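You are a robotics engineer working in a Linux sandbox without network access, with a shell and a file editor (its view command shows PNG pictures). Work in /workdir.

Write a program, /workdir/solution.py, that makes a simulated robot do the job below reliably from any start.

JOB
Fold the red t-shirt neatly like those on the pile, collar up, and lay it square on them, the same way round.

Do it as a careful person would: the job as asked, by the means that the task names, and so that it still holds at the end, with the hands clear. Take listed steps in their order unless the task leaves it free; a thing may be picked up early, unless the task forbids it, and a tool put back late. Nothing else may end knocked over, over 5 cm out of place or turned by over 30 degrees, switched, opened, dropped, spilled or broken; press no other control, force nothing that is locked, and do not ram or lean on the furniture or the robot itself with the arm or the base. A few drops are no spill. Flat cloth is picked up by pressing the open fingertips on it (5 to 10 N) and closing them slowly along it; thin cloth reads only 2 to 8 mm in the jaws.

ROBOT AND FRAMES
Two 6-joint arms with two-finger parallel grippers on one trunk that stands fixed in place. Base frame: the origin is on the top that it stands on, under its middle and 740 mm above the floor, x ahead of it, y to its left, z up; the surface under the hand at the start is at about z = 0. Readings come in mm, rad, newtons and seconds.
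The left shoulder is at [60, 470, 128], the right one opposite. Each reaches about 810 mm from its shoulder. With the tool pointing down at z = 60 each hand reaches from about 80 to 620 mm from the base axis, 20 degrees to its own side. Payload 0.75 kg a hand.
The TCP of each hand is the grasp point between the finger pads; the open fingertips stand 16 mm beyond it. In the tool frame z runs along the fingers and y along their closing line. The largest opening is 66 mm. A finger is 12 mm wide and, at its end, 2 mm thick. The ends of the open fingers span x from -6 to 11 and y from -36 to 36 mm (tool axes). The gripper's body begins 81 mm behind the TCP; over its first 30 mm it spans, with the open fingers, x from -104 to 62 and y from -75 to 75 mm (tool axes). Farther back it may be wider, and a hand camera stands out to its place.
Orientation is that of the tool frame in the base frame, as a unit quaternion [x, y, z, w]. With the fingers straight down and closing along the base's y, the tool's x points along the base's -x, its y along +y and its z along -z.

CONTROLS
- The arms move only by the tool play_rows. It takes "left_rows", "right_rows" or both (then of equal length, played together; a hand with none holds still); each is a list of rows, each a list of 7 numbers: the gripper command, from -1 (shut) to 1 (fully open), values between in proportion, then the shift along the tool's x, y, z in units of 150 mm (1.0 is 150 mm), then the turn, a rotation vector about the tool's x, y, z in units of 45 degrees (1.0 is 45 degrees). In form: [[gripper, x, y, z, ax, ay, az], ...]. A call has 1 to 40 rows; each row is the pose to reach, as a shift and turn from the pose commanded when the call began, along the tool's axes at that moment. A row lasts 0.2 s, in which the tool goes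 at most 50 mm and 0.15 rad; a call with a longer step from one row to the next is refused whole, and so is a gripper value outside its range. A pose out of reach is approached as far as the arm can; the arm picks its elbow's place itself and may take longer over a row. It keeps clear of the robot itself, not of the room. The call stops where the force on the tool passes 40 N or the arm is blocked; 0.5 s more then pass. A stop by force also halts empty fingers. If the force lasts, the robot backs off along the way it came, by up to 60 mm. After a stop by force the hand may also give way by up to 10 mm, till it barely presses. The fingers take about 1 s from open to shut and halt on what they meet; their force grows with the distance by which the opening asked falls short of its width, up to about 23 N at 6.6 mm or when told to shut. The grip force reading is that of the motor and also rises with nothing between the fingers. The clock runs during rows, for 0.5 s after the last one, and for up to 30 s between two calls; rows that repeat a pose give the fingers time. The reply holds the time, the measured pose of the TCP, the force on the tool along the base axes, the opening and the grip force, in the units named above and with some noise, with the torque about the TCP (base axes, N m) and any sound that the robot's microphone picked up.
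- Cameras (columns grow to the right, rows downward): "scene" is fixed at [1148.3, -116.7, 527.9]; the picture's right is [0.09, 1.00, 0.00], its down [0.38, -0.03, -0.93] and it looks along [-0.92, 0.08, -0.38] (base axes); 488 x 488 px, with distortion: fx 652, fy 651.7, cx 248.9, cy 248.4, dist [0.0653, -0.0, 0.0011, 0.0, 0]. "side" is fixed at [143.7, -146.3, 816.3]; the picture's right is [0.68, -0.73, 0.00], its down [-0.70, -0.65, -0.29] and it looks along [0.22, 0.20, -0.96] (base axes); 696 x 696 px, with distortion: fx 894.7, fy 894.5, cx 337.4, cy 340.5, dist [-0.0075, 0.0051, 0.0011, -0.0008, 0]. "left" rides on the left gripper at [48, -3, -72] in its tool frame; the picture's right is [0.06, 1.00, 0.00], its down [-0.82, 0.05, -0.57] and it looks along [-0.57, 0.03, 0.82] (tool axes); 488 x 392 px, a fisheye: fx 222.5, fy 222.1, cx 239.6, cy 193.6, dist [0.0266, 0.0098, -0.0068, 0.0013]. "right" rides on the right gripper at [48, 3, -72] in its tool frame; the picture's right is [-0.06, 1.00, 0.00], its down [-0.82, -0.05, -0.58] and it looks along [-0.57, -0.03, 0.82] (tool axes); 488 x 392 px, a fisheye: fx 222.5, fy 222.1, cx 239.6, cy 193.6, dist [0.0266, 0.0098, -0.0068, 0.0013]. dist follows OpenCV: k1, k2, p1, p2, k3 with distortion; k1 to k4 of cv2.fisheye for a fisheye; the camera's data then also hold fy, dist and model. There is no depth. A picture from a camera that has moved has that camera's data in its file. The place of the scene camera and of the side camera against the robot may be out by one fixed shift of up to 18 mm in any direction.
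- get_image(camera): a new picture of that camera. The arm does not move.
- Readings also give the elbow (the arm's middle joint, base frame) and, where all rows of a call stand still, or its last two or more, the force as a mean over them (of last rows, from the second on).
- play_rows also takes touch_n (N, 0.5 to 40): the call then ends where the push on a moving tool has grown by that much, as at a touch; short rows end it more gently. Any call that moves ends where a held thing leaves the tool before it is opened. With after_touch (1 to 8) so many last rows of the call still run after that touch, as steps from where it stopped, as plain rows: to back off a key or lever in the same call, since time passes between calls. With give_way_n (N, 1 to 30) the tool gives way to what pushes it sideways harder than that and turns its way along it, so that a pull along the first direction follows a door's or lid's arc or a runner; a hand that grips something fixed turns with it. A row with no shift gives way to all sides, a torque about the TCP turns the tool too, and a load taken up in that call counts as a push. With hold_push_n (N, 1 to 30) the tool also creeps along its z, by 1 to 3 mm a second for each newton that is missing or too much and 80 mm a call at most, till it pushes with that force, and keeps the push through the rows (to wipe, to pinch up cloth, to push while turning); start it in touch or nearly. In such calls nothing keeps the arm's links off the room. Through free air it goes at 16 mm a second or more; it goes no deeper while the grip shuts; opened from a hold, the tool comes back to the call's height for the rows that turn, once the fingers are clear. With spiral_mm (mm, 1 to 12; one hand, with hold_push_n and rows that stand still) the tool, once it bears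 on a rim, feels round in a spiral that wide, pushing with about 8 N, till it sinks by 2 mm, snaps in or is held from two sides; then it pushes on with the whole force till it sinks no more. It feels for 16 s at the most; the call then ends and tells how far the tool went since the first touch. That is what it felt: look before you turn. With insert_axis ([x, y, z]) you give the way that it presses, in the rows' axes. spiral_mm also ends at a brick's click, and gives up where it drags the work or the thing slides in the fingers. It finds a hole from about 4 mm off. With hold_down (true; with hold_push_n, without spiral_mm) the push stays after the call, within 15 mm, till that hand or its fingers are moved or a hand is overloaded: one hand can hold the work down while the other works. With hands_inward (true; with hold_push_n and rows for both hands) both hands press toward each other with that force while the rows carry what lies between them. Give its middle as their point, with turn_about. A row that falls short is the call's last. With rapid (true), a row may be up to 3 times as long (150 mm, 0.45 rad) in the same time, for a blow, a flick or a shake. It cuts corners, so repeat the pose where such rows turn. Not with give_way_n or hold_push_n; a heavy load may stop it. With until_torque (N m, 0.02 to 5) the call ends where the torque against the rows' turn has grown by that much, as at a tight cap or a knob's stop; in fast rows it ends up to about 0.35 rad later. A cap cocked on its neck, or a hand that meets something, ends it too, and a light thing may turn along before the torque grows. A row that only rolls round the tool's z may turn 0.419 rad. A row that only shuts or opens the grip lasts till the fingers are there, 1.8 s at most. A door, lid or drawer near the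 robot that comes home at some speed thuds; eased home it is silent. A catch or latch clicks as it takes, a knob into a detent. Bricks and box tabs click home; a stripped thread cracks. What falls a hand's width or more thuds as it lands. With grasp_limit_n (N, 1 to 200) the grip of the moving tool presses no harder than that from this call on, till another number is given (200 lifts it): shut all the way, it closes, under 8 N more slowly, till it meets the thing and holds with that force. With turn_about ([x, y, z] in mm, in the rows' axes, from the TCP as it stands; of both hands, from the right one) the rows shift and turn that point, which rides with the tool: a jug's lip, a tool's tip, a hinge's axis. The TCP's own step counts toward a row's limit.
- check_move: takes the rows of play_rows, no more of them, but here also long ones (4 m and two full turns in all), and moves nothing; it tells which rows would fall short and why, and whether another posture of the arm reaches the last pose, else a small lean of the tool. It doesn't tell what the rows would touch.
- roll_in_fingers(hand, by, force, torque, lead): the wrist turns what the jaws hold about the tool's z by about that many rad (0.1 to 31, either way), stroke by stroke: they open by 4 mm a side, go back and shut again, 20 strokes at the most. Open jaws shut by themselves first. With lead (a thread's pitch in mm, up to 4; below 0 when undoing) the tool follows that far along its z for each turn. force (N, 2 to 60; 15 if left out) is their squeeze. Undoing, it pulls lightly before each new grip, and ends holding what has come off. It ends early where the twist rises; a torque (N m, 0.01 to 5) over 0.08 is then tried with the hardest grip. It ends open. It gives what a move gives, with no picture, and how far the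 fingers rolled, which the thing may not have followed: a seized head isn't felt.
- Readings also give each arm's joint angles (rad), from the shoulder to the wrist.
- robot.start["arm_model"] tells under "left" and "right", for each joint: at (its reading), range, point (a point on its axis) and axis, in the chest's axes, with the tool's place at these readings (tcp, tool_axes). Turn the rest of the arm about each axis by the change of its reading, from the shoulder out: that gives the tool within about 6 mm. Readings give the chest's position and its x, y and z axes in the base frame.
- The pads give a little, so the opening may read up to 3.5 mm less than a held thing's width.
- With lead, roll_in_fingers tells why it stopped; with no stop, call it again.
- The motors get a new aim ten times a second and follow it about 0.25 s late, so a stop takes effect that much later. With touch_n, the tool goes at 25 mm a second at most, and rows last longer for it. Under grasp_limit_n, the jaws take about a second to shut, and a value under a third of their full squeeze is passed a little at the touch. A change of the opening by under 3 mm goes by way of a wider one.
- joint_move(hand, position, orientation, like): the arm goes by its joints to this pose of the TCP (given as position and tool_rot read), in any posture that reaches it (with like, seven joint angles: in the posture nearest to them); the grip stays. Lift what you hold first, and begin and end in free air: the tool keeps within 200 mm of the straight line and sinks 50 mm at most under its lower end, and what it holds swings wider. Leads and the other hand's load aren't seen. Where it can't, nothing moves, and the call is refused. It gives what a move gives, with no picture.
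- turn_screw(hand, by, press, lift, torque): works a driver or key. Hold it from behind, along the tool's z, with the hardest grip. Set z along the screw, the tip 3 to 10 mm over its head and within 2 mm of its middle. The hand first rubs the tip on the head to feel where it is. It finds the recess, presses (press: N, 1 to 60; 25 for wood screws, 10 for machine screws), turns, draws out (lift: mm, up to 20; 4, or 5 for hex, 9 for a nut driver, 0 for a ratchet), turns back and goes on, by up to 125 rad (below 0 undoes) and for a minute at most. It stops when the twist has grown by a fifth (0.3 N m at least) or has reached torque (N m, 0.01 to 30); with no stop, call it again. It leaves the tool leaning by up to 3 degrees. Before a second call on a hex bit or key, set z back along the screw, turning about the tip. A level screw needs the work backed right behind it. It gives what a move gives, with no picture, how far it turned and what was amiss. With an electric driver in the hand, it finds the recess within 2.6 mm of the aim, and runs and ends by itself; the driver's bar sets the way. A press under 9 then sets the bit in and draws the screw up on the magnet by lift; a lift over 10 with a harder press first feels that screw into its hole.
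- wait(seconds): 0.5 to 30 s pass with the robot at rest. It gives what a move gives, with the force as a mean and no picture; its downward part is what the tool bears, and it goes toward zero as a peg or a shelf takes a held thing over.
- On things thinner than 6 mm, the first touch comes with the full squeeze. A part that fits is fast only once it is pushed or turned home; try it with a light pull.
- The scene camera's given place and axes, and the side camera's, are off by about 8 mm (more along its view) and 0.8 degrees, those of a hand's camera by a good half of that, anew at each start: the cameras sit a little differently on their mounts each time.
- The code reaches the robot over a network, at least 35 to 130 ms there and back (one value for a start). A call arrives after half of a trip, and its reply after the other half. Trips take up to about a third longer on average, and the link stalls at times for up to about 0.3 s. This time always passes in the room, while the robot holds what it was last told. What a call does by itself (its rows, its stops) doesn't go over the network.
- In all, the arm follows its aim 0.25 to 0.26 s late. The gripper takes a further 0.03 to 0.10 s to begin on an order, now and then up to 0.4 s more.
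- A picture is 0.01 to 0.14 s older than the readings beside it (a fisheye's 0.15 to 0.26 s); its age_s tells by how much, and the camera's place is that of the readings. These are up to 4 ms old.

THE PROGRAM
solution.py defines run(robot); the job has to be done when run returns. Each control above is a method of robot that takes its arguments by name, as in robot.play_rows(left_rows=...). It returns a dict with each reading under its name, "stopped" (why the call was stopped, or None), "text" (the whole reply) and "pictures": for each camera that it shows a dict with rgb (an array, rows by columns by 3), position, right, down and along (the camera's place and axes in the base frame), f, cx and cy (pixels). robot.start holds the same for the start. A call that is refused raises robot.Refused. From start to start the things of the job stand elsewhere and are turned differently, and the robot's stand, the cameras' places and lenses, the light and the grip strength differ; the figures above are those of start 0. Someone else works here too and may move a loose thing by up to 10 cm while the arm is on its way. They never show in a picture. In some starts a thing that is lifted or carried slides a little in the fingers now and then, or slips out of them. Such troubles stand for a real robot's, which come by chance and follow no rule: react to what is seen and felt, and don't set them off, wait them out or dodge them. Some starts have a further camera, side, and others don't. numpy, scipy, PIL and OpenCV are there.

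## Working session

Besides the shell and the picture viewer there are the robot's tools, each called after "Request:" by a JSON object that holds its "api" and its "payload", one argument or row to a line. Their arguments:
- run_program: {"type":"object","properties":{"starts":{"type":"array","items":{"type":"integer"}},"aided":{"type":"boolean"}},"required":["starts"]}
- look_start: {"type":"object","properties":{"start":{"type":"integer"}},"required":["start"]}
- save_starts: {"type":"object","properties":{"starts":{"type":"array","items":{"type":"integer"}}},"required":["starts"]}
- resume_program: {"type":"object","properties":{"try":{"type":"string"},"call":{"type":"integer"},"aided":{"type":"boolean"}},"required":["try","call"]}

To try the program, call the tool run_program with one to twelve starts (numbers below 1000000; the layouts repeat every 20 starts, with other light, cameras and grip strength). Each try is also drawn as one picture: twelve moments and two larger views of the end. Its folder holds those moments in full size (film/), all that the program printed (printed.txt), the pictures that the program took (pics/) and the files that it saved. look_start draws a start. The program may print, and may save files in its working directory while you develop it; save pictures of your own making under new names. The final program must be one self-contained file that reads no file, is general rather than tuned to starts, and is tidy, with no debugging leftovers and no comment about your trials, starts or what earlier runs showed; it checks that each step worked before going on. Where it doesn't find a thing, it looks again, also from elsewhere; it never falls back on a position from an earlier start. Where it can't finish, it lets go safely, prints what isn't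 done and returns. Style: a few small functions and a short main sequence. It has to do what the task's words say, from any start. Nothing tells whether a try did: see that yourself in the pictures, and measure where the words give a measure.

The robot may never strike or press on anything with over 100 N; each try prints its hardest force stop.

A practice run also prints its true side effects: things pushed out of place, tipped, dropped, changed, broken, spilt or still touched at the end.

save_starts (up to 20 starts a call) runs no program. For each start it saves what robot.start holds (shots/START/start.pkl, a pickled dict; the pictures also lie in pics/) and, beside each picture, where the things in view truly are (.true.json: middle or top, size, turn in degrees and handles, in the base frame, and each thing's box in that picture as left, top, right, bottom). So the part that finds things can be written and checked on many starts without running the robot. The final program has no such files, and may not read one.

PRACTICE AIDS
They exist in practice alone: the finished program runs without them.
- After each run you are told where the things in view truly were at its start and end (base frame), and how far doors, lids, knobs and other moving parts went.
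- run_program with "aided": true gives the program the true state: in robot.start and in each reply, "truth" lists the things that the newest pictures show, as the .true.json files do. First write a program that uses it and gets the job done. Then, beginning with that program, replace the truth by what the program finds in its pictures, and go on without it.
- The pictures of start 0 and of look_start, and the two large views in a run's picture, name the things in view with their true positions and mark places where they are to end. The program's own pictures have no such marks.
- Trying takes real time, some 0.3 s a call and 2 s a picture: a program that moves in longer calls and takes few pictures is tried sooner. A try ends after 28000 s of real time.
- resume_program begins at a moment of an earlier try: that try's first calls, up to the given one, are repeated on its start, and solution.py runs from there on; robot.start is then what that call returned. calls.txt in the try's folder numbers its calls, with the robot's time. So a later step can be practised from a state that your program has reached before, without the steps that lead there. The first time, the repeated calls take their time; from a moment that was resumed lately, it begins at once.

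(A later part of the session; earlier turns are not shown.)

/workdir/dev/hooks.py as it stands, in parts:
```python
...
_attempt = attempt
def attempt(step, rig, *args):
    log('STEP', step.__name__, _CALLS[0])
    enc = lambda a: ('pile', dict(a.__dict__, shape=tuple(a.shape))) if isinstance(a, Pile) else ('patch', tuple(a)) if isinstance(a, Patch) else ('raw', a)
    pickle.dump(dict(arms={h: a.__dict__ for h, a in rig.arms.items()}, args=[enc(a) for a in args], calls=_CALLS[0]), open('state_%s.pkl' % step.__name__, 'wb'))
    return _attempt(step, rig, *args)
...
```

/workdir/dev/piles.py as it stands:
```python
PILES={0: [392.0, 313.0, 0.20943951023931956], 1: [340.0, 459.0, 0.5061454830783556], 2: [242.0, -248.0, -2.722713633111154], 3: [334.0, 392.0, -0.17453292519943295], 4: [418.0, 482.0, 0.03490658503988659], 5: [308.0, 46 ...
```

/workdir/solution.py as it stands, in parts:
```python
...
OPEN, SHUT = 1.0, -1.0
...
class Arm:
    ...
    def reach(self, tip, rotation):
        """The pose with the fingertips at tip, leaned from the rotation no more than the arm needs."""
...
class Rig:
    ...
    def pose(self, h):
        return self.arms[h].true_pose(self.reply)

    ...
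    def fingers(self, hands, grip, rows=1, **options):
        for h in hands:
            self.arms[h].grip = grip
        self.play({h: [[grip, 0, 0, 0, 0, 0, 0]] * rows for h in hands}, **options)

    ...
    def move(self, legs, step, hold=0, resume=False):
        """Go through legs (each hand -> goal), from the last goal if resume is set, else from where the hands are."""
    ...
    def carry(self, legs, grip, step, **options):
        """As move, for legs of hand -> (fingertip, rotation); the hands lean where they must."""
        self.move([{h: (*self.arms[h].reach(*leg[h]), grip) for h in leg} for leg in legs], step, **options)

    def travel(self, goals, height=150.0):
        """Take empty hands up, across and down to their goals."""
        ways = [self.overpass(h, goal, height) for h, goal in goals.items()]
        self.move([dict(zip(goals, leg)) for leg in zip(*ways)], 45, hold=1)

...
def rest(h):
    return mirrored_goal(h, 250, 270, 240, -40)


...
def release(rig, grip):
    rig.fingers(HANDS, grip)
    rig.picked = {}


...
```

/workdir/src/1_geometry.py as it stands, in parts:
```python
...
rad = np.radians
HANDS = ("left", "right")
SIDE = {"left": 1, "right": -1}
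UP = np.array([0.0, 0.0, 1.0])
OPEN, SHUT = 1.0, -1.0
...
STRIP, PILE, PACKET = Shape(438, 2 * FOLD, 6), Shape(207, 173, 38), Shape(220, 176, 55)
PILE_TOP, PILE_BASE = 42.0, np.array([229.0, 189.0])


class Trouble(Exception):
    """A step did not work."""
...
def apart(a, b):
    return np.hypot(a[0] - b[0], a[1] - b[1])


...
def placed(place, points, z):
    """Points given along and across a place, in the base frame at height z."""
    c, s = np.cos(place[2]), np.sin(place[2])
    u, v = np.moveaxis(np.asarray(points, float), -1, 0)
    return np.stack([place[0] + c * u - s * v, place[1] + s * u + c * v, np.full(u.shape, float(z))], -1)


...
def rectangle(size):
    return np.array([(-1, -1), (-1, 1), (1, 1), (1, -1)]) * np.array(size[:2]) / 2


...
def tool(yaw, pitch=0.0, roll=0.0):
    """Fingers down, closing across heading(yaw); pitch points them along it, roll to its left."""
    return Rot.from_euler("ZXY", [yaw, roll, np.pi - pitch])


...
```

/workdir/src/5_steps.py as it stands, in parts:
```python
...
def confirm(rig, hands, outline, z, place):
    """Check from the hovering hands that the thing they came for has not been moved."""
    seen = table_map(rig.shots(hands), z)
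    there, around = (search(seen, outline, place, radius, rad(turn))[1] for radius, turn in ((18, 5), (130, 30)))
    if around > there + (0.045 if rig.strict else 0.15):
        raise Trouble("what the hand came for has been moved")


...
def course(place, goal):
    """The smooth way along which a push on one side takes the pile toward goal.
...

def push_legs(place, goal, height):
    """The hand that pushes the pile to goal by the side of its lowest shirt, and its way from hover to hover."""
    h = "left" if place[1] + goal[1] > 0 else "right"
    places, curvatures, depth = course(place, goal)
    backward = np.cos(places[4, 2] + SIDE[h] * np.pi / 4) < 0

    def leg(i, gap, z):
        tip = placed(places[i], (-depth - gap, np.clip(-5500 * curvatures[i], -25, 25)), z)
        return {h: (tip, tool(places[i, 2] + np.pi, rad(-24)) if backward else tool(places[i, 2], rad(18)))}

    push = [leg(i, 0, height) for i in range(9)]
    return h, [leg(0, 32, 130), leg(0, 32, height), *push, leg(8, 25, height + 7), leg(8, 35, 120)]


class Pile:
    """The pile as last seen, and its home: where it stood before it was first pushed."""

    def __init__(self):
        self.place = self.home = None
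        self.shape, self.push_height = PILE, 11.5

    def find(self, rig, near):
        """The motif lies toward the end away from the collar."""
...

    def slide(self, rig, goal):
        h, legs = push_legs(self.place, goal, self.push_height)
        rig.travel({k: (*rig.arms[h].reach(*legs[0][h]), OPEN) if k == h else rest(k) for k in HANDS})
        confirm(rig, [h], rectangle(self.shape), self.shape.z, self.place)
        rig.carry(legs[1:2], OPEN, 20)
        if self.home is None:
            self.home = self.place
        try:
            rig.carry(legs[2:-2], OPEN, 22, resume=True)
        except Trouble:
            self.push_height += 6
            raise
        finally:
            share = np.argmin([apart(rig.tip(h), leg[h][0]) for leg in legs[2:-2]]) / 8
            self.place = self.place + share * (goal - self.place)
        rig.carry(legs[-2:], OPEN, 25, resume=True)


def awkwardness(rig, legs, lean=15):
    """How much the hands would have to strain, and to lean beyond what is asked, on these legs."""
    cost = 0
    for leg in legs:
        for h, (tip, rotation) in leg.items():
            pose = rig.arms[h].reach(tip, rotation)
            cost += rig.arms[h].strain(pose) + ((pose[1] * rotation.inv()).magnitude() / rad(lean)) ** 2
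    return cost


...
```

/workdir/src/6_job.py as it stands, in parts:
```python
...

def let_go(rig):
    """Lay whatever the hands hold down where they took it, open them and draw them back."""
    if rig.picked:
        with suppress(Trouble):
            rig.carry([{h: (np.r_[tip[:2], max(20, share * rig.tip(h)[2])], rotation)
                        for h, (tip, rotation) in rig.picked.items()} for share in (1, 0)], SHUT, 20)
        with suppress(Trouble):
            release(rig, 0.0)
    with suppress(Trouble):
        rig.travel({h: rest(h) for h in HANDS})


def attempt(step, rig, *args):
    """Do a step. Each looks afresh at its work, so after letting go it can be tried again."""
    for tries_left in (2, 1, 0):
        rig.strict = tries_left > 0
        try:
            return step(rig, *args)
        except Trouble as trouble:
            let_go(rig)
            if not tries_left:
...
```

Request:
{"api": "run_program", "payload": {
  "starts": [72,73,74,75,76,77,78,79,82,84,86,89],
  "aided": true
}}

```text
start 72: the program ran to its end; ended at 137 s after 68 calls; force stops 0; side effects: none; picture: runs/020_start72/film.png
truly, at the start (base frame, mm): red t-shirt middle [282.0, 0.0, 2.0], its own corners (two of the hem, then the upper outer ends) [[542.0, -117.0, 2.0], [476.0, 209.0, 2.0], [119.0, 224.0, 3.0], [220.0, -270.0, 3.0]], the middle of its top edge [83.0, -41.0, 2.0], 100% lying open; folded red t-shirt middle [394.0, 402.0, 31.0], turned 94.0 degrees; folded red t-shirt middle [392.0, 409.0, 10.0], turned 91.0 degrees
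truly, at the end (base frame, mm): red t-shirt middle [405.0, 422.0, 59.0], its own corners (two of the hem, then the upper outer ends) [[336.0, 404.0, 45.0], [318.0, 470.0, 43.0], [357.0, 388.0, 60.0], [362.0, 470.0, 67.0]], the middle of its top edge [298.0, 430.0, 43.0], 24% lying open; folded red t-shirt middle [402.0, 397.0, 31.0], turned 90.0 degrees; folded red t-shirt middle [403.0, 396.0, 10.0], turned 90.0 degrees

start 73: the program ran to its end; ended at 137 s after 68 calls; force stops 0; side effects: lw pile was pushed out of place; picture: runs/020_start73/film.png
truly, at the start (base frame, mm): red t-shirt middle [257.0, 45.0, 2.0], its own corners (two of the hem, then the upper outer ends) [[506.0, -93.0, 2.0], [467.0, 238.0, 2.0], [114.0, 282.0, 3.0], [173.0, -219.0, 3.0]], the middle of its top edge [55.0, 22.0, 2.0], 100% lying open; folded red t-shirt middle [329.0, 444.0, 31.0], turned 92.0 degrees; folded red t-shirt middle [329.0, 452.0, 10.0], turned 89.0 degrees
truly, at the end (base frame, mm): red t-shirt middle [347.0, 471.0, 51.0], its own corners (two of the hem, then the upper outer ends) [[253.0, 472.0, 44.0], [269.0, 544.0, 22.0], [292.0, 436.0, 64.0], [314.0, 517.0, 53.0]], the middle of its top edge [241.0, 490.0, 35.0], 23% lying open; folded red t-shirt middle [333.0, 351.0, 10.0], turned 82.0 degrees; folded red t-shirt middle [338.0, 439.0, 30.0], turned 83.0 degrees

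start 74: the program ran to its end; ended at 141 s after 68 calls; force stops 0; side effects: none; picture: runs/020_start74/film.png
truly, at the start (base frame, mm): red t-shirt middle [296.0, 31.0, 2.0], its own corners (two of the hem, then the upper outer ends) [[525.0, -139.0, 2.0], [530.0, 194.0, 2.0], [185.0, 285.0, 3.0], [177.0, -219.0, 3.0]], the middle of its top edge [93.0, 34.0, 2.0], 100% lying open; folded red t-shirt middle [382.0, 373.0, 31.0], turned 115.0 degrees; folded red t-shirt middle [380.0, 383.0, 10.0], turned 113.0 degrees
truly, at the end (base frame, mm): red t-shirt middle [393.0, 390.0, 58.0], its own corners (two of the hem, then the upper outer ends) [[318.0, 331.0, 46.0], [290.0, 397.0, 50.0], [351.0, 349.0, 51.0], [329.0, 413.0, 68.0]], the middle of its top edge [297.0, 340.0, 44.0], 25% lying open; folded red t-shirt middle [392.0, 376.0, 31.0], turned 112.0 degrees; folded red t-shirt middle [397.0, 366.0, 10.0], turned 110.0 degrees

start 75: the program ran to its end; ended at 156 s after 78 calls; force stops 0; side effects: none; picture: runs/020_start75/film.png
truly, at the start (base frame, mm): red t-shirt middle [265.0, 63.0, 2.0], its own corners (two of the hem, then the upper outer ends) [[499.0, -100.0, 2.0], [494.0, 233.0, 2.0], [146.0, 313.0, 3.0], [154.0, -191.0, 3.0]], the middle of its top edge [62.0, 60.0, 2.0], 100% lying open; folded red t-shirt middle [393.0, 471.0, 31.0], turned 105.0 degrees; folded red t-shirt middle [391.0, 473.0, 10.0], turned 102.0 degrees
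truly, at the end (base frame, mm): red t-shirt middle [387.0, 486.0, 56.0], its own corners (two of the hem, then the upper outer ends) [[302.0, 435.0, 49.0], [350.0, 543.0, 2.0], [326.0, 463.0, 47.0], [310.0, 507.0, 56.0]], the middle of its top edge [279.0, 444.0, 43.0], 28% lying open; folded red t-shirt middle [388.0, 471.0, 31.0], turned 103.0 degrees; folded red t-shirt middle [391.0, 436.0, 10.0], turned 98.0 degrees

start 76: the program ran to its end; ended at 165 s after 78 calls; force stops 0; side effects: lw pile was pushed out of place; picture: runs/020_start76/film.png
truly, at the start (base frame, mm): red t-shirt middle [281.0, 72.0, 2.0], its own corners (two of the hem, then the upper outer ends) [[518.0, -86.0, 2.0], [506.0, 246.0, 2.0], [158.0, 320.0, 3.0], [175.0, -184.0, 3.0]], the middle of its top edge [78.0, 65.0, 2.0], 100% lying open; folded red t-shirt middle [373.0, 495.0, 31.0], turned 98.0 degrees; folded red t-shirt middle [371.0, 498.0, 10.0], turned 95.0 degrees
truly, at the end (base frame, mm): red t-shirt middle [377.0, 543.0, 39.0], its own corners (two of the hem, then the upper outer ends) [[282.0, 524.0, 36.0], [311.0, 583.0, 21.0], [311.0, 515.0, 46.0], [307.0, 592.0, 33.0]], the middle of its top edge [267.0, 531.0, 29.0], 25% lying open; folded red t-shirt middle [394.0, 321.0, 10.0], turned 88.0 degrees; folded red t-shirt middle [382.0, 495.0, 21.0], turned 95.0 degrees
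Trying again: what the hand came for has been moved.
Trying again: what the hand came for has been moved.

start 77: the program ran to its end; ended at 157 s after 78 calls; force stops 1, the hardest at 40 N; side effects: lw pile was pushed out of place; picture: runs/020_start77/film.png
truly, at the start (base frame, mm): red t-shirt middle [309.0, 103.0, 2.0], its own corners (two of the hem, then the upper outer ends) [[541.0, -62.0, 2.0], [540.0, 270.0, 2.0], [193.0, 355.0, 3.0], [195.0, -150.0, 3.0]], the middle of its top edge [106.0, 102.0, 2.0], 100% lying open; folded red t-shirt middle [369.0, 534.0, 31.0], turned 98.0 degrees; folded red t-shirt middle [367.0, 537.0, 10.0], turned 96.0 degrees
truly, at the end (base frame, mm): red t-shirt middle [387.0, 536.0, 52.0], its own corners (two of the hem, then the upper outer ends) [[297.0, 493.0, 51.0], [308.0, 582.0, 49.0], [330.0, 534.0, 49.0], [323.0, 585.0, 53.0]], the middle of its top edge [269.0, 526.0, 43.0], 27% lying open; folded red t-shirt middle [378.0, 468.0, 31.0], turned 86.0 degrees; folded red t-shirt middle [393.0, 558.0, 10.0], turned 88.0 degrees
Trying again: stopped in row 17 (left hand): the force on the tool passed its limit at 40 N (the readings are from after the stop); the commanded pose is now the measured one.

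start 78: the program ran to its end; ended at 200 s after 98 calls; force stops 0; side effects: lw pile was pushed out of place; picture: runs/020_start78/film.png
truly, at the start (base frame, mm): red t-shirt middle [285.0, 16.0, 2.0], its own corners (two of the hem, then the upper outer ends) [[532.0, -126.0, 2.0], [499.0, 205.0, 2.0], [146.0, 256.0, 3.0], [196.0, -246.0, 3.0]], the middle of its top edge [83.0, -4.0, 2.0], 100% lying open; folded red t-shirt middle [312.0, 417.0, 31.0], turned 107.0 degrees; folded red t-shirt middle [310.0, 421.0, 10.0], turned 105.0 degrees
truly, at the end (base frame, mm): red t-shirt middle [328.0, 443.0, 49.0], its own corners (two of the hem, then the upper outer ends) [[235.0, 425.0, 44.0], [241.0, 484.0, 31.0], [265.0, 419.0, 55.0], [272.0, 500.0, 55.0]], the middle of its top edge [216.0, 428.0, 39.0], 25% lying open; folded red t-shirt middle [344.0, 304.0, 10.0], turned 87.0 degrees; folded red t-shirt middle [324.0, 417.0, 27.0], turned 94.0 degrees
Trying again: what the hand came for has been moved.
Trying again: what the hand came for has been moved.

start 79: the program ran to its end; ended at 138 s after 68 calls; force stops 0; side effects: lw pile was pushed out of place; picture: runs/020_start79/film.png
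truly, at the start (base frame, mm): red t-shirt middle [287.0, -149.0, 2.0], its own corners (two of the hem, then the upper outer ends) [[546.0, -269.0, 2.0], [483.0, 58.0, 2.0], [127.0, 77.0, 3.0], [222.0, -418.0, 3.0]], the middle of its top edge [88.0, -187.0, 2.0], 100% lying open; folded red t-shirt middle [313.0, 364.0, 31.0], turned 95.0 degrees; folded red t-shirt middle [311.0, 370.0, 10.0], turned 92.0 degrees
truly, at the end (base frame, mm): red t-shirt middle [323.0, 372.0, 54.0], its own corners (two of the hem, then the upper outer ends) [[228.0, 360.0, 48.0], [242.0, 407.0, 35.0], [287.0, 313.0, 64.0], [279.0, 422.0, 42.0]], the middle of its top edge [207.0, 364.0, 45.0], 24% lying open; folded red t-shirt middle [315.0, 360.0, 30.0], turned 92.0 degrees; folded red t-shirt middle [318.0, 268.0, 10.0], turned 82.0 degrees

start 82: the program ran to its end; ended at 91 s after 46 calls; force stops 0; side effects: none; picture: runs/020_start82/film.png
truly, at the start (base frame, mm): red t-shirt middle [244.0, 203.0, 2.0], its own corners (two of the hem, then the upper outer ends) [[-11.0, 331.0, 2.0], [42.0, 2.0, 2.0], [397.0, -28.0, 3.0], [317.0, 470.0, 3.0]], the middle of its top edge [444.0, 235.0, 2.0], 100% lying open; folded red t-shirt middle [242.0, -248.0, 31.0], turned -66.0 degrees; folded red t-shirt middle [244.0, -258.0, 10.0], turned -69.0 degrees
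truly, at the end (base frame, mm): red t-shirt middle [230.0, -258.0, 56.0], its own corners (two of the hem, then the upper outer ends) [[308.0, -183.0, 46.0], [347.0, -253.0, 50.0], [272.0, -195.0, 69.0], [280.0, -278.0, 60.0]], the middle of its top edge [322.0, -210.0, 52.0], 26% lying open; folded red t-shirt middle [242.0, -249.0, 31.0], turned -66.0 degrees; folded red t-shirt middle [244.0, -258.0, 10.0], turned -69.0 degrees

start 84: the program ran to its end; ended at 163 s after 80 calls; force stops 0; side effects: lw pile was pushed out of place; picture: runs/020_start84/film.png
truly, at the start (base frame, mm): red t-shirt middle [267.0, 96.0, 2.0], its own corners (two of the hem, then the upper outer ends) [[486.0, -86.0, 2.0], [510.0, 246.0, 2.0], [171.0, 356.0, 3.0], [134.0, -147.0, 3.0]], the middle of its top edge [65.0, 111.0, 2.0], 100% lying open; folded red t-shirt middle [419.0, 482.0, 31.0], turned 92.0 degrees; folded red t-shirt middle [419.0, 490.0, 10.0], turned 90.0 degrees
truly, at the end (base frame, mm): red t-shirt middle [421.0, 552.0, 46.0], its own corners (two of the hem, then the upper outer ends) [[359.0, 585.0, 27.0], [365.0, 640.0, 2.0], [374.0, 616.0, 25.0], [365.0, 588.0, 43.0]], the middle of its top edge [309.0, 559.0, 27.0], 24% lying open; folded red t-shirt middle [441.0, 369.0, 10.0], turned 72.0 degrees; folded red t-shirt middle [423.0, 510.0, 25.0], turned 79.0 degrees

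start 86: the program ran to its end; ended at 191 s after 88 calls; force stops 1, the hardest at 40 N; side effects: lw pile was pushed out of place; picture: runs/020_start86/film.png
truly, at the start (base frame, mm): red t-shirt middle [285.0, 27.0, 2.0], its own corners (two of the hem, then the upper outer ends) [[512.0, -145.0, 2.0], [521.0, 188.0, 2.0], [177.0, 282.0, 3.0], [164.0, -222.0, 3.0]], the middle of its top edge [82.0, 33.0, 2.0], 100% lying open; folded red t-shirt middle [319.0, 549.0, 31.0], turned 71.0 degrees; folded red t-shirt middle [324.0, 555.0, 10.0], turned 69.0 degrees
truly, at the end (base frame, mm): red t-shirt middle [344.0, 569.0, 37.0], its own corners (two of the hem, then the upper outer ends) [[254.0, 573.0, 24.0], [279.0, 616.0, 31.0], [294.0, 568.0, 43.0], [275.0, 614.0, 34.0]], the middle of its top edge [237.0, 602.0, 23.0], 27% lying open; folded red t-shirt middle [276.0, 295.0, 10.0], turned 77.0 degrees; folded red t-shirt middle [336.0, 540.0, 10.0], turned 77.0 degrees
Trying again: stopped in row 18 (left hand): the force on the tool passed its limit at 40 N (the readings are from after the stop); the commanded pose is now the measured one.

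start 89: the program ran to its end; ended at 130 s after 68 calls; force stops 0; side effects: none; picture: runs/020_start89/film.png
truly, at the start (base frame, mm): red t-shirt middle [258.0, -15.0, 2.0], its own corners (two of the hem, then the upper outer ends) [[497.0, -171.0, 2.0], [481.0, 162.0, 2.0], [131.0, 231.0, 3.0], [155.0, -273.0, 3.0]], the middle of its top edge [55.0, -25.0, 2.0], 100% lying open; folded red t-shirt middle [344.0, 394.0, 31.0], turned 70.0 degrees; folded red t-shirt middle [350.0, 398.0, 10.0], turned 68.0 degrees
truly, at the end (base frame, mm): red t-shirt middle [339.0, 394.0, 56.0], its own corners (two of the hem, then the upper outer ends) [[226.0, 381.0, 43.0], [286.0, 489.0, 49.0], [291.0, 408.0, 47.0], [283.0, 443.0, 50.0]], the middle of its top edge [235.0, 432.0, 43.0], 28% lying open; folded red t-shirt middle [332.0, 392.0, 31.0], turned 68.0 degrees; folded red t-shirt middle [331.0, 379.0, 10.0], turned 67.0 degrees
```

```bash
cd /workdir && for s in 72 73 74 76 79 84 86 89; do echo == $s; grep -E "^#[0-9]+ t=[0-9. ]+real=[0-9]+ \| [lr] [^|]*$|PROBE|TRUE" runs/020_start$s/log.txt | cut -c1-150 | head -22; done
```

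```text
== 72
#34 t=64.4 real=396 | l [404. 535.  13.] F=[1. 1. 3.] w=65.4  
#35 t=66.2 real=397 | l [404. 533.   5.] F=[2. 1. 2.] w=65.4  
PROBE [403.9 532.9   4.8] [2. 1. 2.]
#36 t=67.3 real=399 | l [396. 531.  41.] F=[ 0. -1. -5.] w=65.4  
#37 t=68.3 real=400 | l [410. 538.  24.] F=[1. 0. 3.] w=65.4  
#38 t=72.5 real=407 | l [424. 271.  23.] F=[-4.  6. 10.] w=65.5  
#39 t=74.5 real=409 | l [422. 295. 117.] F=[ 1. -0. -4.] w=65.4  
TRUE packet upper [389.0, 170.0] -6.0 lower [ 4. 23.] packet [ 4. 13.] top 87.0 neck [-100.   24.] corners [[-103, -66], [98, -68], [99, 71], [-95, 10
TRUE packet upper [389.0, 170.0] -6.0 lower [ 4. 23.] packet [ 4. 13.] top 87.0 neck [-100.   24.] corners [[-103, -66], [98, -68], [99, 71], [-95, 10
#60 t=118.6 real=725 | l [391.  59.  12.] F=[-7. 10.  0.] w=66.0  
#61 t=120.4 real=727 | l [392.  59.   5.] F=[ 5. -9. 10.] w=66.0  
PROBE [392.4  58.9   4.8] [ 5. -9. 10.]
#62 t=121.6 real=728 | l [390.  62.  38.] F=[-4.  5. -2.] w=66.0  
#63 t=122.5 real=729 | l [391.  58.  16.] F=[ 5. -8.  0.] w=66.0  
#64 t=126.7 real=788 | l [412. 302.  17.] F=[ 4. -8.  8.] w=66.0  
#65 t=128.7 real=799 | l [414. 283. 116.] F=[-0.  0. -4.] w=66.0  
TRUE packet upper [402.0, 397.0] 0.0 lower [ 1. -1.] packet [ 3. 25.] top 87.0 neck [-104.   33.] corners [[-104, -56], [99, -56], [98, 84], [-96, 111
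== 73
#34 t=64.2 real=357 | l [333. 572.  11.] F=[1. 1. 3.] w=66.1  
#35 t=66.0 real=358 | l [333. 570.   4.] F=[ 0. -0.  3.] w=66.1  
PROBE [333.2 570.4   4.3] [ 0. -0.  3.]
#36 t=67.1 real=359 | l [329. 568.  42.] F=[ 1.  0. -4.] w=66.1  
#37 t=68.1 real=360 | l [336. 575.  21.] F=[1. 0. 4.] w=66.1  
#38 t=72.2 real=368 | l [344. 307.  20.] F=[-3.  6. 11.] w=66.1  
#39 t=74.2 real=370 | l [341. 333. 118.] F=[ 2. -1. -3.] w=66.1  
TRUE packet upper [326.0, 212.0] -3.0 lower [ 1. 11.] packet [ 6. 10.] top 92.0 neck [-98.  16.] corners [[-101, -70], [102, -67], [93, 73], [-99, 82]
TRUE packet upper [326.0, 212.0] -3.0 lower [ 1. 11.] packet [ 6. 10.] top 92.0 neck [-98.  16.] corners [[-101, -70], [102, -67], [93, 73], [-99, 82]
#60 t=119.3 real=652 | l [332.  88.  15.] F=[ 1. -1.  2.] w=65.8  
#61 t=121.0 real=654 | l [331.  91.   3.] F=[ 1. -2.  7.] w=65.8  
PROBE [330.6  91.4   3. ] [ 1. -2.  7.]
#62 t=122.2 real=655 | l [328.  96.  34.] F=[ 1. -1. -5.] w=65.9  
#63 t=123.3 real=656 | l [332.  88.  26.] F=[ 2. -4.  1.] w=65.9  
#64 t=127.5 real=704 | l [338. 339.  23.] F=[ 3. -6.  4.] w=65.9  
#65 t=129.5 real=718 | l [339. 317. 123.] F=[ 1. -1. -4.] w=66.0  
TRUE packet upper [338.0, 439.0] -7.0 lower [  6. -88.] packet [ 5. 33.] top 80.0 neck [-102.   39.] corners [[-106, -47], [99, -45], [97, 86], [-100,
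== 74
#34 t=69.1 real=419 | l [344. 500.  12.] F=[1. 0. 2.] w=65.7  
#35 t=70.9 real=421 | l [345. 499.   6.] F=[-2.  3.  7.] w=65.2  
PROBE [345.5 499.3   6.3] [-2.  3.  7.]
#36 t=72.0 real=422 | l [341. 499.  44.] F=[ 0. -0. -4.] w=65.4  
#37 t=73.2 real=423 | l [350. 504.  18.] F=[1. 0. 2.] w=65.4  
#38 t=77.3 real=431 | l [450. 253.  15.] F=[-6.  3.  2.] w=65.4  
#39 t=79.5 real=434 | l [457. 284. 112.] F=[ 2. -1. -4.] w=65.4  
TRUE packet upper [403.0, 158.0] -10.0 lower [1. 9.] packet [6. 2.] top 92.0 neck [-99.  -9.] corners [[-91, -97], [108, -67], [89, 79], [-92, 74]] 0.
TRUE packet upper [403.0, 158.0] -10.0 lower [1. 9.] packet [6. 2.] top 92.0 neck [-99.  -9.] corners [[-91, -97], [108, -67], [89, 79], [-92, 74]] 0.
#60 t=123.5 real=699 | l [399.  36.  12.] F=[-6. 10. -0.] w=65.6  
#61 t=125.3 real=701 | l [399.  36.  11.] F=[-7. 10.  1.] w=65.5  
PROBE [399.2  35.7  11.3] [-7. 10.  1.]
#62 t=126.4 real=702 | l [397.  40.  35.] F=[  9. -13.  -1.] w=65.6  
#63 t=127.4 real=703 | l [398.  39.  26.] F=[-6. 10.  0.] w=65.6  
#64 t=131.6 real=761 | l [448. 298.  27.] F=[ 6. -7.  8.] w=65.2  
#65 t=133.5 real=767 | l [462. 279. 120.] F=[ 2. -1. -4.] w=65.7  
TRUE packet upper [392.0, 376.0] 22.0 lower [  1. -11.] packet [ 6. 13.] top 91.0 neck [-102.    2.] corners [[-91, 86], [-92, -87], [109, -57], [95, 
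== 76
#34 t=68.1 real=365 | l [362. 621.  12.] F=[0. 0. 3.] w=66.0  
#35 t=69.9 real=367 | l [362. 620.   4.] F=[1. 0. 3.] w=66.0  
PROBE [361.5 619.8   3.7] [1. 0. 3.]
#36 t=71.1 real=368 | l [360. 617.  40.] F=[-0. -0. -4.] w=66.0  
#37 t=72.2 real=369 | l [368. 626.  22.] F=[0. 1. 3.] w=66.0  
#38 t=76.4 real=376 | l [398. 278.  20.] F=[-4.  5.  6.] w=66.0  
#39 t=78.5 real=379 | l [400. 304. 117.] F=[-0.  0. -4.] w=66.0  
TRUE packet upper [375.0, 189.0] -8.0 lower [ 5. 65.] packet [ 1. 30.] top 83.0 neck [-107.   28.] corners [[-102, -67], [95, -47], [104, 89], [-66, 1
TRUE packet upper [375.0, 189.0] -8.0 lower [ 5. 65.] packet [ 1. 30.] top 83.0 neck [-107.   28.] corners [[-102, -67], [95, -47], [104, 89], [-66, 1
TRUE packet upper [375.0, 189.0] -8.0 lower [ 5. 65.] packet [ 1. 30.] top 83.0 neck [-107.   28.] corners [[-102, -67], [95, -47], [104, 89], [-66, 1
TRUE packet upper [375.0, 189.0] -8.0 lower [ 5. 65.] packet [ 1. 30.] top 83.0 neck [-107.   28.] corners [[-102, -67], [95, -47], [104, 89], [-66, 1
#70 t=146.4 real=693 | l [368.  86.  16.] F=[ 0. -2.  3.] w=65.9  
#71 t=148.2 real=698 | l [369.  93.  -1.] F=[ 2. -4.  1.] w=65.9  
PROBE [369.2  92.8  -0.6] [ 2. -4.  1.]
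#72 t=149.5 real=715 | l [366.  92.  36.] F=[-0.  1. -3.] w=65.9  
#73 t=150.5 real=723 | l [370.  86.  24.] F=[ 3. -6.  2.] w=65.9  
#74 t=154.8 real=769 | l [396. 400.  19.] F=[ 7. -4. -3.] w=65.9  
#75 t=156.8 real=778 | l [400. 368. 125.] F=[ 0.  1. -4.] w=65.9  
TRUE packet upper [382.0, 495.0] 5.0 lower [  -3. -174.] packet [-1. 48.] top 65.0 neck [-111.   46.] corners [[-77, 138], [-106, -48], [96, -30], [10
== 79
#34 t=63.2 real=381 | l [319. 490.  12.] F=[-0.  0.  3.] w=66.2  
#35 t=65.0 real=382 | l [319. 489.   5.] F=[0. 1. 2.] w=66.2  
PROBE [318.6 489.5   5.2] [0. 1. 2.]
#36 t=66.3 real=383 | l [313. 489.  44.] F=[ 1.  0. -4.] w=66.2  
#37 t=67.3 real=385 | l [320. 495.  19.] F=[1. 2. 3.] w=66.2  
#38 t=69.9 real=389 | l [346. 302.  19.] F=[-3.  5.  9.] w=66.2  
#39 t=71.9 real=391 | l [348. 329. 118.] F=[ 1.  0. -3.] w=66.2  
TRUE packet upper [311.0, 207.0] -8.0 lower [ 2. 19.] packet [11.  1.] top 85.0 neck [-103.   -2.] corners [[-98, -85], [104, -68], [107, 67], [-99, 7
TRUE packet upper [311.0, 207.0] -8.0 lower [ 2. 19.] packet [11.  1.] top 85.0 neck [-103.   -2.] corners [[-98, -85], [104, -68], [107, 67], [-99, 7
#60 t=121.5 real=723 | l [317.  80.  14.] F=[-0.  0.  2.] w=65.9  
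#61 t=123.3 real=725 | l [316.  83.   1.] F=[ 0. -1.  2.] w=65.9  
PROBE [315.8  83.2   0.6] [ 0. -1.  2.]
#62 t=124.5 real=726 | l [313.  86.  35.] F=[ 2. -2. -4.] w=65.9  
#63 t=125.5 real=727 | l [317.  79.  25.] F=[ 2. -3.  1.] w=65.9  
#64 t=128.1 real=756 | l [333. 265.  20.] F=[ 4. -7.  1.] w=65.9  
#65 t=130.1 real=764 | l [336. 239. 123.] F=[ 2. -1. -4.] w=65.9  
TRUE packet upper [315.0, 360.0] 2.0 lower [ -0. -92.] packet [ 8. 12.] top 86.0 neck [-108.    8.] corners [[-101, 88], [-101, -73], [103, -56], [105
== 84
#34 t=65.2 real=383 | l [422. 613.  12.] F=[1. 0. 2.] w=65.6  
#35 t=66.9 real=384 | l [422. 611.   5.] F=[ 1.  2. 10.] w=65.7  
PROBE [422.2 610.9   4.5] [ 1.  2. 10.]
#36 t=68.2 real=385 | l [416. 607.  36.] F=[-1.  0. -4.] w=65.7  
#37 t=69.2 real=386 | l [427. 617.  26.] F=[2. 1. 2.] w=65.7  
#38 t=73.4 real=392 | l [429. 257.  26.] F=[-2.  8. 14.] w=65.7  
#39 t=75.4 real=395 | l [425. 273. 115.] F=[ 1. -0. -5.] w=65.7  
TRUE packet upper [403.0, 159.0] -9.0 lower [ 3. 28.] packet [-7. 17.] top 89.0 neck [-119.    4.] corners [[-129, 68], [-105, -84], [95, -49], [84, 6
TRUE packet upper [403.0, 159.0] -9.0 lower [ 3. 28.] packet [-7. 17.] top 89.0 neck [-119.    4.] corners [[-129, 68], [-105, -84], [95, -49], [84, 6
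#62 t=127.6 real=781 | l [381.  44.  10.] F=[-8. 12. -0.] w=66.0  
#63 t=129.3 real=783 | l [382.  43.   6.] F=[ 4. -7.  7.] w=66.0  
PROBE [381.7  43.5   6.1] [ 4. -7.  7.]
#64 t=130.5 real=784 | l [379.  48.  31.] F=[ 2. -3. -4.] w=66.0  
#65 t=131.3 real=785 | l [382.  44.  31.] F=[-8. 12. -1.] w=66.0  
#66 t=135.5 real=824 | l [437. 380.  24.] F=[ 4. -5.  9.] w=66.0  
#67 t=137.5 real=831 | l [435. 362. 121.] F=[-0.  1. -4.] w=66.0  
TRUE packet upper [463.0, 484.0] -19.0 lower [  19. -116.] packet [-10.  39.] top 75.0 neck [-121.   24.] corners [[-107, -65], [91, -28], [84, 91], [
#72 t=147.5 real=841 | l [596. 461.  15.] F=[-6. -1.  1.] w=66.0  
#73 t=149.3 real=842 | l [595. 463.   2.] F=[ 3. -0.  2.] w=66.0  
PROBE [595.3 462.9   2.4] [ 3. -0.  2.]
#74 t=150.5 real=843 | l [590. 463.  38.] F=[-6.  0. -3.] w=66.0  
#75 t=151.4 real=844 | l [595. 463.  16.] F=[12. -1.  0.] w=66.0  
== 86
#34 t=67.2 real=354 | l [364. 670.  12.] F=[1. 0. 2.] w=65.9  
#35 t=69.1 real=355 | l [363. 668.   4.] F=[1. 2. 3.] w=65.9  
PROBE [363.1 667.8   4.4] [1. 2. 3.]
#36 t=70.4 real=356 | l [359. 664.  39.] F=[ 0.  0. -4.] w=65.9  
#37 t=71.4 real=357 | l [367. 673.  24.] F=[ 0. -0.  3.] w=65.9  
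#38 t=75.8 real=363 | l [282. 378.  18.] F=[-4. -0. -0.] w=65.9 stopped in row 18 (left hand): the force on the tool passed its limit at 40 N (the rea
#44 t=88.8 real=376 | l [311. 398.  17.] F=[-0.  1.  3.] w=65.9  
#45 t=90.7 real=378 | l [310. 397.  11.] F=[1. 1. 4.] w=65.9  
PROBE [310.3 396.7  10.6] [1. 1. 4.]
#46 t=91.9 real=379 | l [305. 398.  50.] F=[ 0. -1. -4.] w=65.9  
#47 t=93.0 real=379 | l [317. 400.  25.] F=[0. 1. 3.] w=65.9  
#48 t=95.7 real=383 | l [321. 325.  23.] F=[-4.  3.  2.] w=65.9  
#49 t=97.5 real=386 | l [326. 356. 119.] F=[-0. -2. -4.] w=65.9  
TRUE packet upper [266.0, 240.0] -12.0 lower [ 2. 17.] packet [8. 6.] top 86.0 neck [-98.  14.] corners [[-86, -105], [103, -75], [99, 83], [-80, 99]]
TRUE packet upper [266.0, 240.0] -12.0 lower [ 2. 17.] packet [8. 6.] top 86.0 neck [-98.  14.] corners [[-86, -105], [103, -75], [99, 83], [-80, 99]]
#70 t=152.6 real=800 | l [267. 117.  21.] F=[ 0. -1.  2.] w=66.1  
#71 t=154.5 real=801 | l [266. 120.  11.] F=[ 1. -1.  3.] w=66.1  
PROBE [266.1 120.4  11. ] [ 1. -1.  3.]
#72 t=155.9 real=803 | l [263. 127.  43.] F=[ 1. -0. -4.] w=66.1  
#73 t=157.0 real=804 | l [268. 116.  33.] F=[ 1. -1.  4.] w=66.1  
#74 t=161.2 real=829 | l [291. 455.  23.] F=[ 5. -4. -2.] w=66.1  
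#75 t=163.1 real=838 | l [276. 428. 124.] F=[ 0.  0. -3.] w=66.1  
== 89
#34 t=59.7 real=366 | l [395. 518.  14.] F=[2. 0. 2.] w=65.7  
#35 t=61.5 real=367 | l [395. 516.   6.] F=[1. 0. 3.] w=65.7  
PROBE [395.1 516.4   6.1] [1. 0. 3.]
#36 t=62.7 real=369 | l [385. 512.  40.] F=[-0. -1. -5.] w=65.7  
#37 t=63.8 real=370 | l [395. 518.  22.] F=[ 1. -1.  3.] w=65.7  
#38 t=66.4 real=375 | l [336. 338.  20.] F=[6. 1. 4.] w=65.7  
#39 t=68.4 real=376 | l [340. 367. 123.] F=[-0.  1. -4.] w=65.7  
TRUE packet upper [306.0, 243.0] -14.0 lower [ 1. 11.] packet [ 7. -4.] top 88.0 neck [-102.   -8.] corners [[-90, -105], [100, -79], [105, 84], [-73,
TRUE packet upper [306.0, 243.0] -14.0 lower [ 1. 11.] packet [ 7. -4.] top 88.0 neck [-102.   -8.] corners [[-90, -105], [100, -79], [105, 84], [-73,
#60 t=113.9 real=666 | l [287. 112.  13.] F=[ 1. -2.  2.] w=65.7  
#61 t=115.7 real=668 | l [288. 116.   4.] F=[ 0. -2.  3.] w=65.7  
PROBE [288.1 116.    3.7] [ 0. -2.  3.]
#62 t=116.9 real=669 | l [287. 120.  38.] F=[-0. -0. -4.] w=65.7  
#63 t=117.9 real=670 | l [290. 110.  27.] F=[-0. -0.  2.] w=65.7  
#64 t=120.7 real=708 | l [306. 298.  23.] F=[ 1. -8. 11.] w=65.7  
#65 t=122.8 real=722 | l [292. 280. 121.] F=[ 1. -0. -4.] w=65.9  
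TRUE packet upper [332.0, 392.0] -22.0 lower [  4. -12.] packet [6. 4.] top 86.0 neck [-105.    1.] corners [[-91, -96], [99, -70], [105, 92], [-74, 1
```

```bash
cd /workdir && python3 - <<'E'
f='src/5_steps.py'; s=open(f).read()
a=s.index('def push_legs'); b=s.index('class Pile:')
s=s[:a]+'''def push_legs(place, goal):
    """The hand that pushes the pile to goal by the side of its lowest shirt; its way in, along and out."""
    h = "left" if place[1] + goal[1] > 0 else "right"
    places, curvatures, depth = course(place, goal)
    backward = np.cos(places[4, 2] + SIDE[h] * np.pi / 4) < 0

    def leg(i, gap=0, z=PUSH_HEIGHT):
        tip = placed(places[i], (-depth - gap, np.clip(-5500 * curvatures[i], -25, 25)), z)
        return tip, tool(places[i, 2] + np.pi, rad(-24)) if backward else tool(places[i, 2], rad(18))

    return (h, [leg(0, 48, 130), leg(0, 48, PUSH_HEIGHT + 4), leg(0, 20), leg(0, 3)], [leg(i) for i in range(1, 9)],
            [leg(8, 28, PUSH_HEIGHT + 7), leg(8, 38, 120)])


def skim(rig, h, legs, trim):
    """Go through legs with the fingertips just over the table; returns the trim of their height for the next."""
    rig.carry([{h: (tip + trim * UP, rotation)} for tip, rotation in legs], OPEN, 24, resume=True)
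    return trim + 0.7 * np.clip(PUSH_HEIGHT - rig.tip(h)[2], -12, 12)


'''+s[b:]
a=s.index('    def slide(self'); b=s.index('def awkwardness')
s=s[:a]+'''    def slide(self, rig, goal):
        h, way_in, along, way_out = push_legs(self.place, goal)
        rig.travel({k: (*rig.arms[h].reach(*way_in[0]), OPEN) if k == h else rest(k) for k in HANDS})
        confirm(rig, [h], rectangle(self.shape), self.shape.z, self.place)
        rig.carry([{h: way_in[1]}], OPEN, 20)
        trim = skim(rig, h, way_in[3:], skim(rig, h, way_in[2:3], 2))
        start = self.place
        if self.home is None:
            self.home = start
        stride = 2 if apart(start, goal) > 120 else 4
        for i in range(0, len(along), stride):
            if rig.tip(h)[2] > PILE_TOP / 2 - 2:
                raise Trouble("the fingertips ride too high to push the lowest shirt")
            trim = skim(rig, h, along[i:i + stride], trim)
            self.place = start + (i + stride) / len(along) * (goal - start)
        rig.carry([{h: leg} for leg in way_out], OPEN, 25, resume=True)


'''+s[b:]
s=s.replace("self.shape, self.push_height = PILE, 11.5","self.shape = PILE")
open(f,'w').write(s)
f='src/1_geometry.py'; s=open(f).read()
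s=s.replace("PILE_TOP, PILE_BASE = 42.0, np.array([229.0, 189.0])","PILE_TOP, PILE_BASE = 42.0, np.array([229.0, 189.0])\nPUSH_HEIGHT = 9.5")
open(f,'w').write(s)
E
python3 dev/mock2.py && cat src/*.py dev/hooks.py > solution.py; sed -n 1,80p dev/mock.py
```

```text
layout 0 calls 51 rows 435 side -1 left [-20.   0.] [20.  0.] stage [384. 153.] -17 stay
layout 1 calls 48 rows 435 side -1 left [0. 0.] [0. 5.] stage [387. 163.] -10 stay
layout 2 calls 27 rows 286 side 1 left [0. 0.] [  0. -15.] stay
layout 3 calls 48 rows 415 side -1 left [0. 0.] [0. 5.] stage [303. 215.] -10 stay
layout 4 calls 48 rows 439 side -1 left [ 0. 10.] [ 0. 20.] stage [373. 165.] -18 stay
layout 5 calls 48 rows 446 side -1 left [0. 0.] [ 0. 15.] stage [255. 247.] 0 stay
     look_down 497 18 {'l bend': (17, -2)}
layout 6 calls 48 rows 446 side -1 left [0. 0.] [ 0. 10.] stage [242. 239.] -9 stay
layout 7 calls 48 rows 435 side -1 left [ 0. 10.] [ 0. 25.] stage [300. 217.] -17 stay
layout 8 calls 44 rows 416 side 1 left [0. 0.] [-20.  25.] stage [267. 235.] -6 stay
layout 9 calls 48 rows 415 side -1 left [10.  0.] [-10.   0.] stage [297. 220.] -10 stay
layout 10 calls 48 rows 436 side -1 left [0. 0.] [ 0. 20.] stage [348. 192.] -13 stay
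layout 11 calls 48 rows 414 side -1 left [0. 0.] [ 0. 15.] stage [296. 227.] -11 stay
layout 12 calls 48 rows 434 side -1 left [10.  0.] [-20.  15.] stage [369. 163.] -16 stay
layout 13 calls 48 rows 435 side -1 left [0. 0.] [ 0. 20.] stage [316. 204.] -8 stay
layout 14 calls 48 rows 434 side -1 left [0. 0.] [ 0. 15.] stage [402. 154.] -14 stay
layout 15 calls 48 rows 437 side -1 left [0. 0.] [ 0. 20.] stage [393. 170.] -14 stay
layout 16 calls 48 rows 437 side -1 left [ 0. 10.] [ 0. 25.] stage [362. 175.] -12 stay
layout 17 calls 48 rows 446 side -1 left [ 0. 10.] [ 0. 35.] stage [357. 194.] -12 stay
layout 18 calls 48 rows 434 side -1 left [0. 0.] [ 0. 15.] stage [320. 197.] -12 stay
layout 19 calls 48 rows 416 side 1 left [10.  0.] [-10.  15.] stage [299. 205.] -14 stay
"""Kinematic dry run: python3 dev/mock.py [layouts]"""
import sys, pickle, json, numpy as np
from scipy.spatial.transform import Rotation as Rot
from scipy.spatial.distance import cdist
def box(x,y,z,n=5): return np.array([[a,b,c] for a in np.linspace(*x,n) for b in np.linspace(*y,n) for c in np.linspace(*z,3)])
HAND=np.vstack([box((-35,35),(-75,75),(-81,-111)),box((-104,-35),(-30,30),(-81,-140)),box((35,62),(-15,15),(-65,-100),3),box((-30,30),(-30,30),(-111,-230),3),box((-8,12),(-36,36),(-60,16),3)])
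class Mock:
    class Refused(Exception): pass
    def __init__(s, S, layout):
        s.S=S; s.start=pickle.load(open(f'/workdir/shots/{layout}/start.pkl','rb'))
        s.start['truth']=json.load(open(f'/workdir/shots/{layout}/pics/000_side.true.json'))
        if isinstance(s.start['truth'],dict): s.start['truth']=s.start['truth']['things']
        s.r={k:v for k,v in s.start.items() if k not in('pictures','arm_model')}
        s.arms={h:S.Arm(h,s.start) for h in S.HANDS}; s.n=0; s.bad=[]; s.mock=True; s.rows=0
        s.cmd={h:s.arms[h].command(s.arms[h].read_pose(s.r)) for h in S.HANDS}
    def true(s,h):
        a=s.arms[h]; p=s.cmd[h]
        return s.S.shifted(p,a.jacobian(p,p[0])@s.S.SAG)
    def play_rows(s,left_rows=None,right_rows=None,**k):
        s.n+=1; rows={h:r for h,r in(('left',left_rows),('right',right_rows)) if r}
        base=dict(s.cmd); worst={}
        n=len(next(iter(rows.values()))); s.rows+=n; assert n<=40
        for i in range(n):
            for h,r in rows.items():
                r=np.array(r[i]); p0,R0=base[h]
                new=(p0+R0.apply(r[1:4]*150),R0*Rot.from_rotvec(r[4:]*np.pi/4))
                d=np.linalg.norm(new[0]-s.cmd[h][0]); a=(s.cmd[h][1].inv()*new[1]).magnitude()
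                if d>50 or a>0.15: worst[h[0]+' step']=(i,round(d),round(a,2))
                s.cmd[h]=new; s.r[h+'_grip_width']=max(4.,33*(r[0]+1))
                m=s.arms[h].margins(s.true(h))
                for nm,v,tol in zip(('span','bend','straight','roll','rise','bodypole','linkpole','low'),m,(6,2,4,4,1.5,6,8,8)):
                    if v<-tol and v<worst.get(h[0]+' '+nm,(0,0))[1]: worst[h[0]+' '+nm]=(i,round(v))
            g=cdist(*[s.cmd[h][0]+s.cmd[h][1].apply(HAND) for h in s.cmd]).min()
            if g<18 and g<worst.get('hands',(0,99))[1]: worst['hands']=(i,round(g))
        if worst:
            f=sys._getframe(1)
            while f.f_code.co_name in('play','move','go','fingers','carry','travel'): f=f.f_back
            s.bad.append((f.f_code.co_name,f.f_lineno,n,worst))
        for h in rows:
            p,R=s.true(h); s.r[h+'_position']=p; s.r[h+'_tool_rot']=R.as_quat()
        s.r['t']+=0.2*n+0.5; s.r['stopped']=None
        return dict(s.r)
    def wait(s,seconds): return dict(s.r)
    def get_image(s,camera): raise RuntimeError('no pictures')
def one(l):
    import importlib.util
    sp=importlib.util.spec_from_file_location('sol','/workdir/solution.py'); S=importlib.util.module_from_spec(sp); sp.loader.exec_module(S)
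    notes=[]
    S.log=lambda *a: notes.append(' '.join(map(str,a))) if a and str(a[0]).startswith('!') else None
    S.show=lambda *a:None; S.snap=lambda *a,**k:None
    m=Mock(S,l); S.mock_setup(m,l); S.run(m)
    return l,m.n,m.rows,m.bad,notes
if __name__=='__main__':
    from multiprocessing import Pool
    import os; os.chdir('/tmp')
    for l,n,rows,bad,notes in Pool(2).imap(one,[int(a) for a in sys.argv[1:]] or range(20)):
        print('layout',l,'calls',n,'rows',rows,*notes)
        for b in bad: print('    ',*b)
```

```bash
cd /workdir && python3 - <<'E'
f='src/6_job.py'; s=open(f).read()
a=s.index('def let_go'); b=s.index('def attempt')
s=s[:a]+'''def let_go(rig):
    """Lay whatever the hands hold down where they took it, spread it, and draw them back along their fingers."""
    if rig.picked:
        with suppress(Trouble):
            rig.carry([{h: (np.r_[tip[:2], max(tip[2] + 8, share * rig.tip(h)[2])], rotation)
                        for h, (tip, rotation) in rig.picked.items()} for share in (1, 0)], SHUT, 20)
            rig.fingers(HANDS, SHUT, 4, hold_push_n=5)
            rig.fingers(HANDS, 0.5, hold_push_n=5)
        with suppress(Trouble):
            release(rig, 0.5)
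    for h in HANDS:
        if rig.tip(h)[2] < 80:
            position, rotation = rig.pose(h)
            with suppress(Trouble):
                rig.move([{h: (position - 70 * rotation.apply(UP), rotation, rig.arms[h].grip)}], 25)
    with suppress(Trouble):
        rig.travel({h: rest(h) for h in HANDS})


'''+s[b:]
open(f,'w').write(s)
E
cat src/*.py dev/hooks.py > solution.py; python3 dev/mock2.py 3
```

```text
layout 3 calls 48 rows 415 side -1 left [0. 0.] [0. 5.] stage [303. 215.] -10 stay
```

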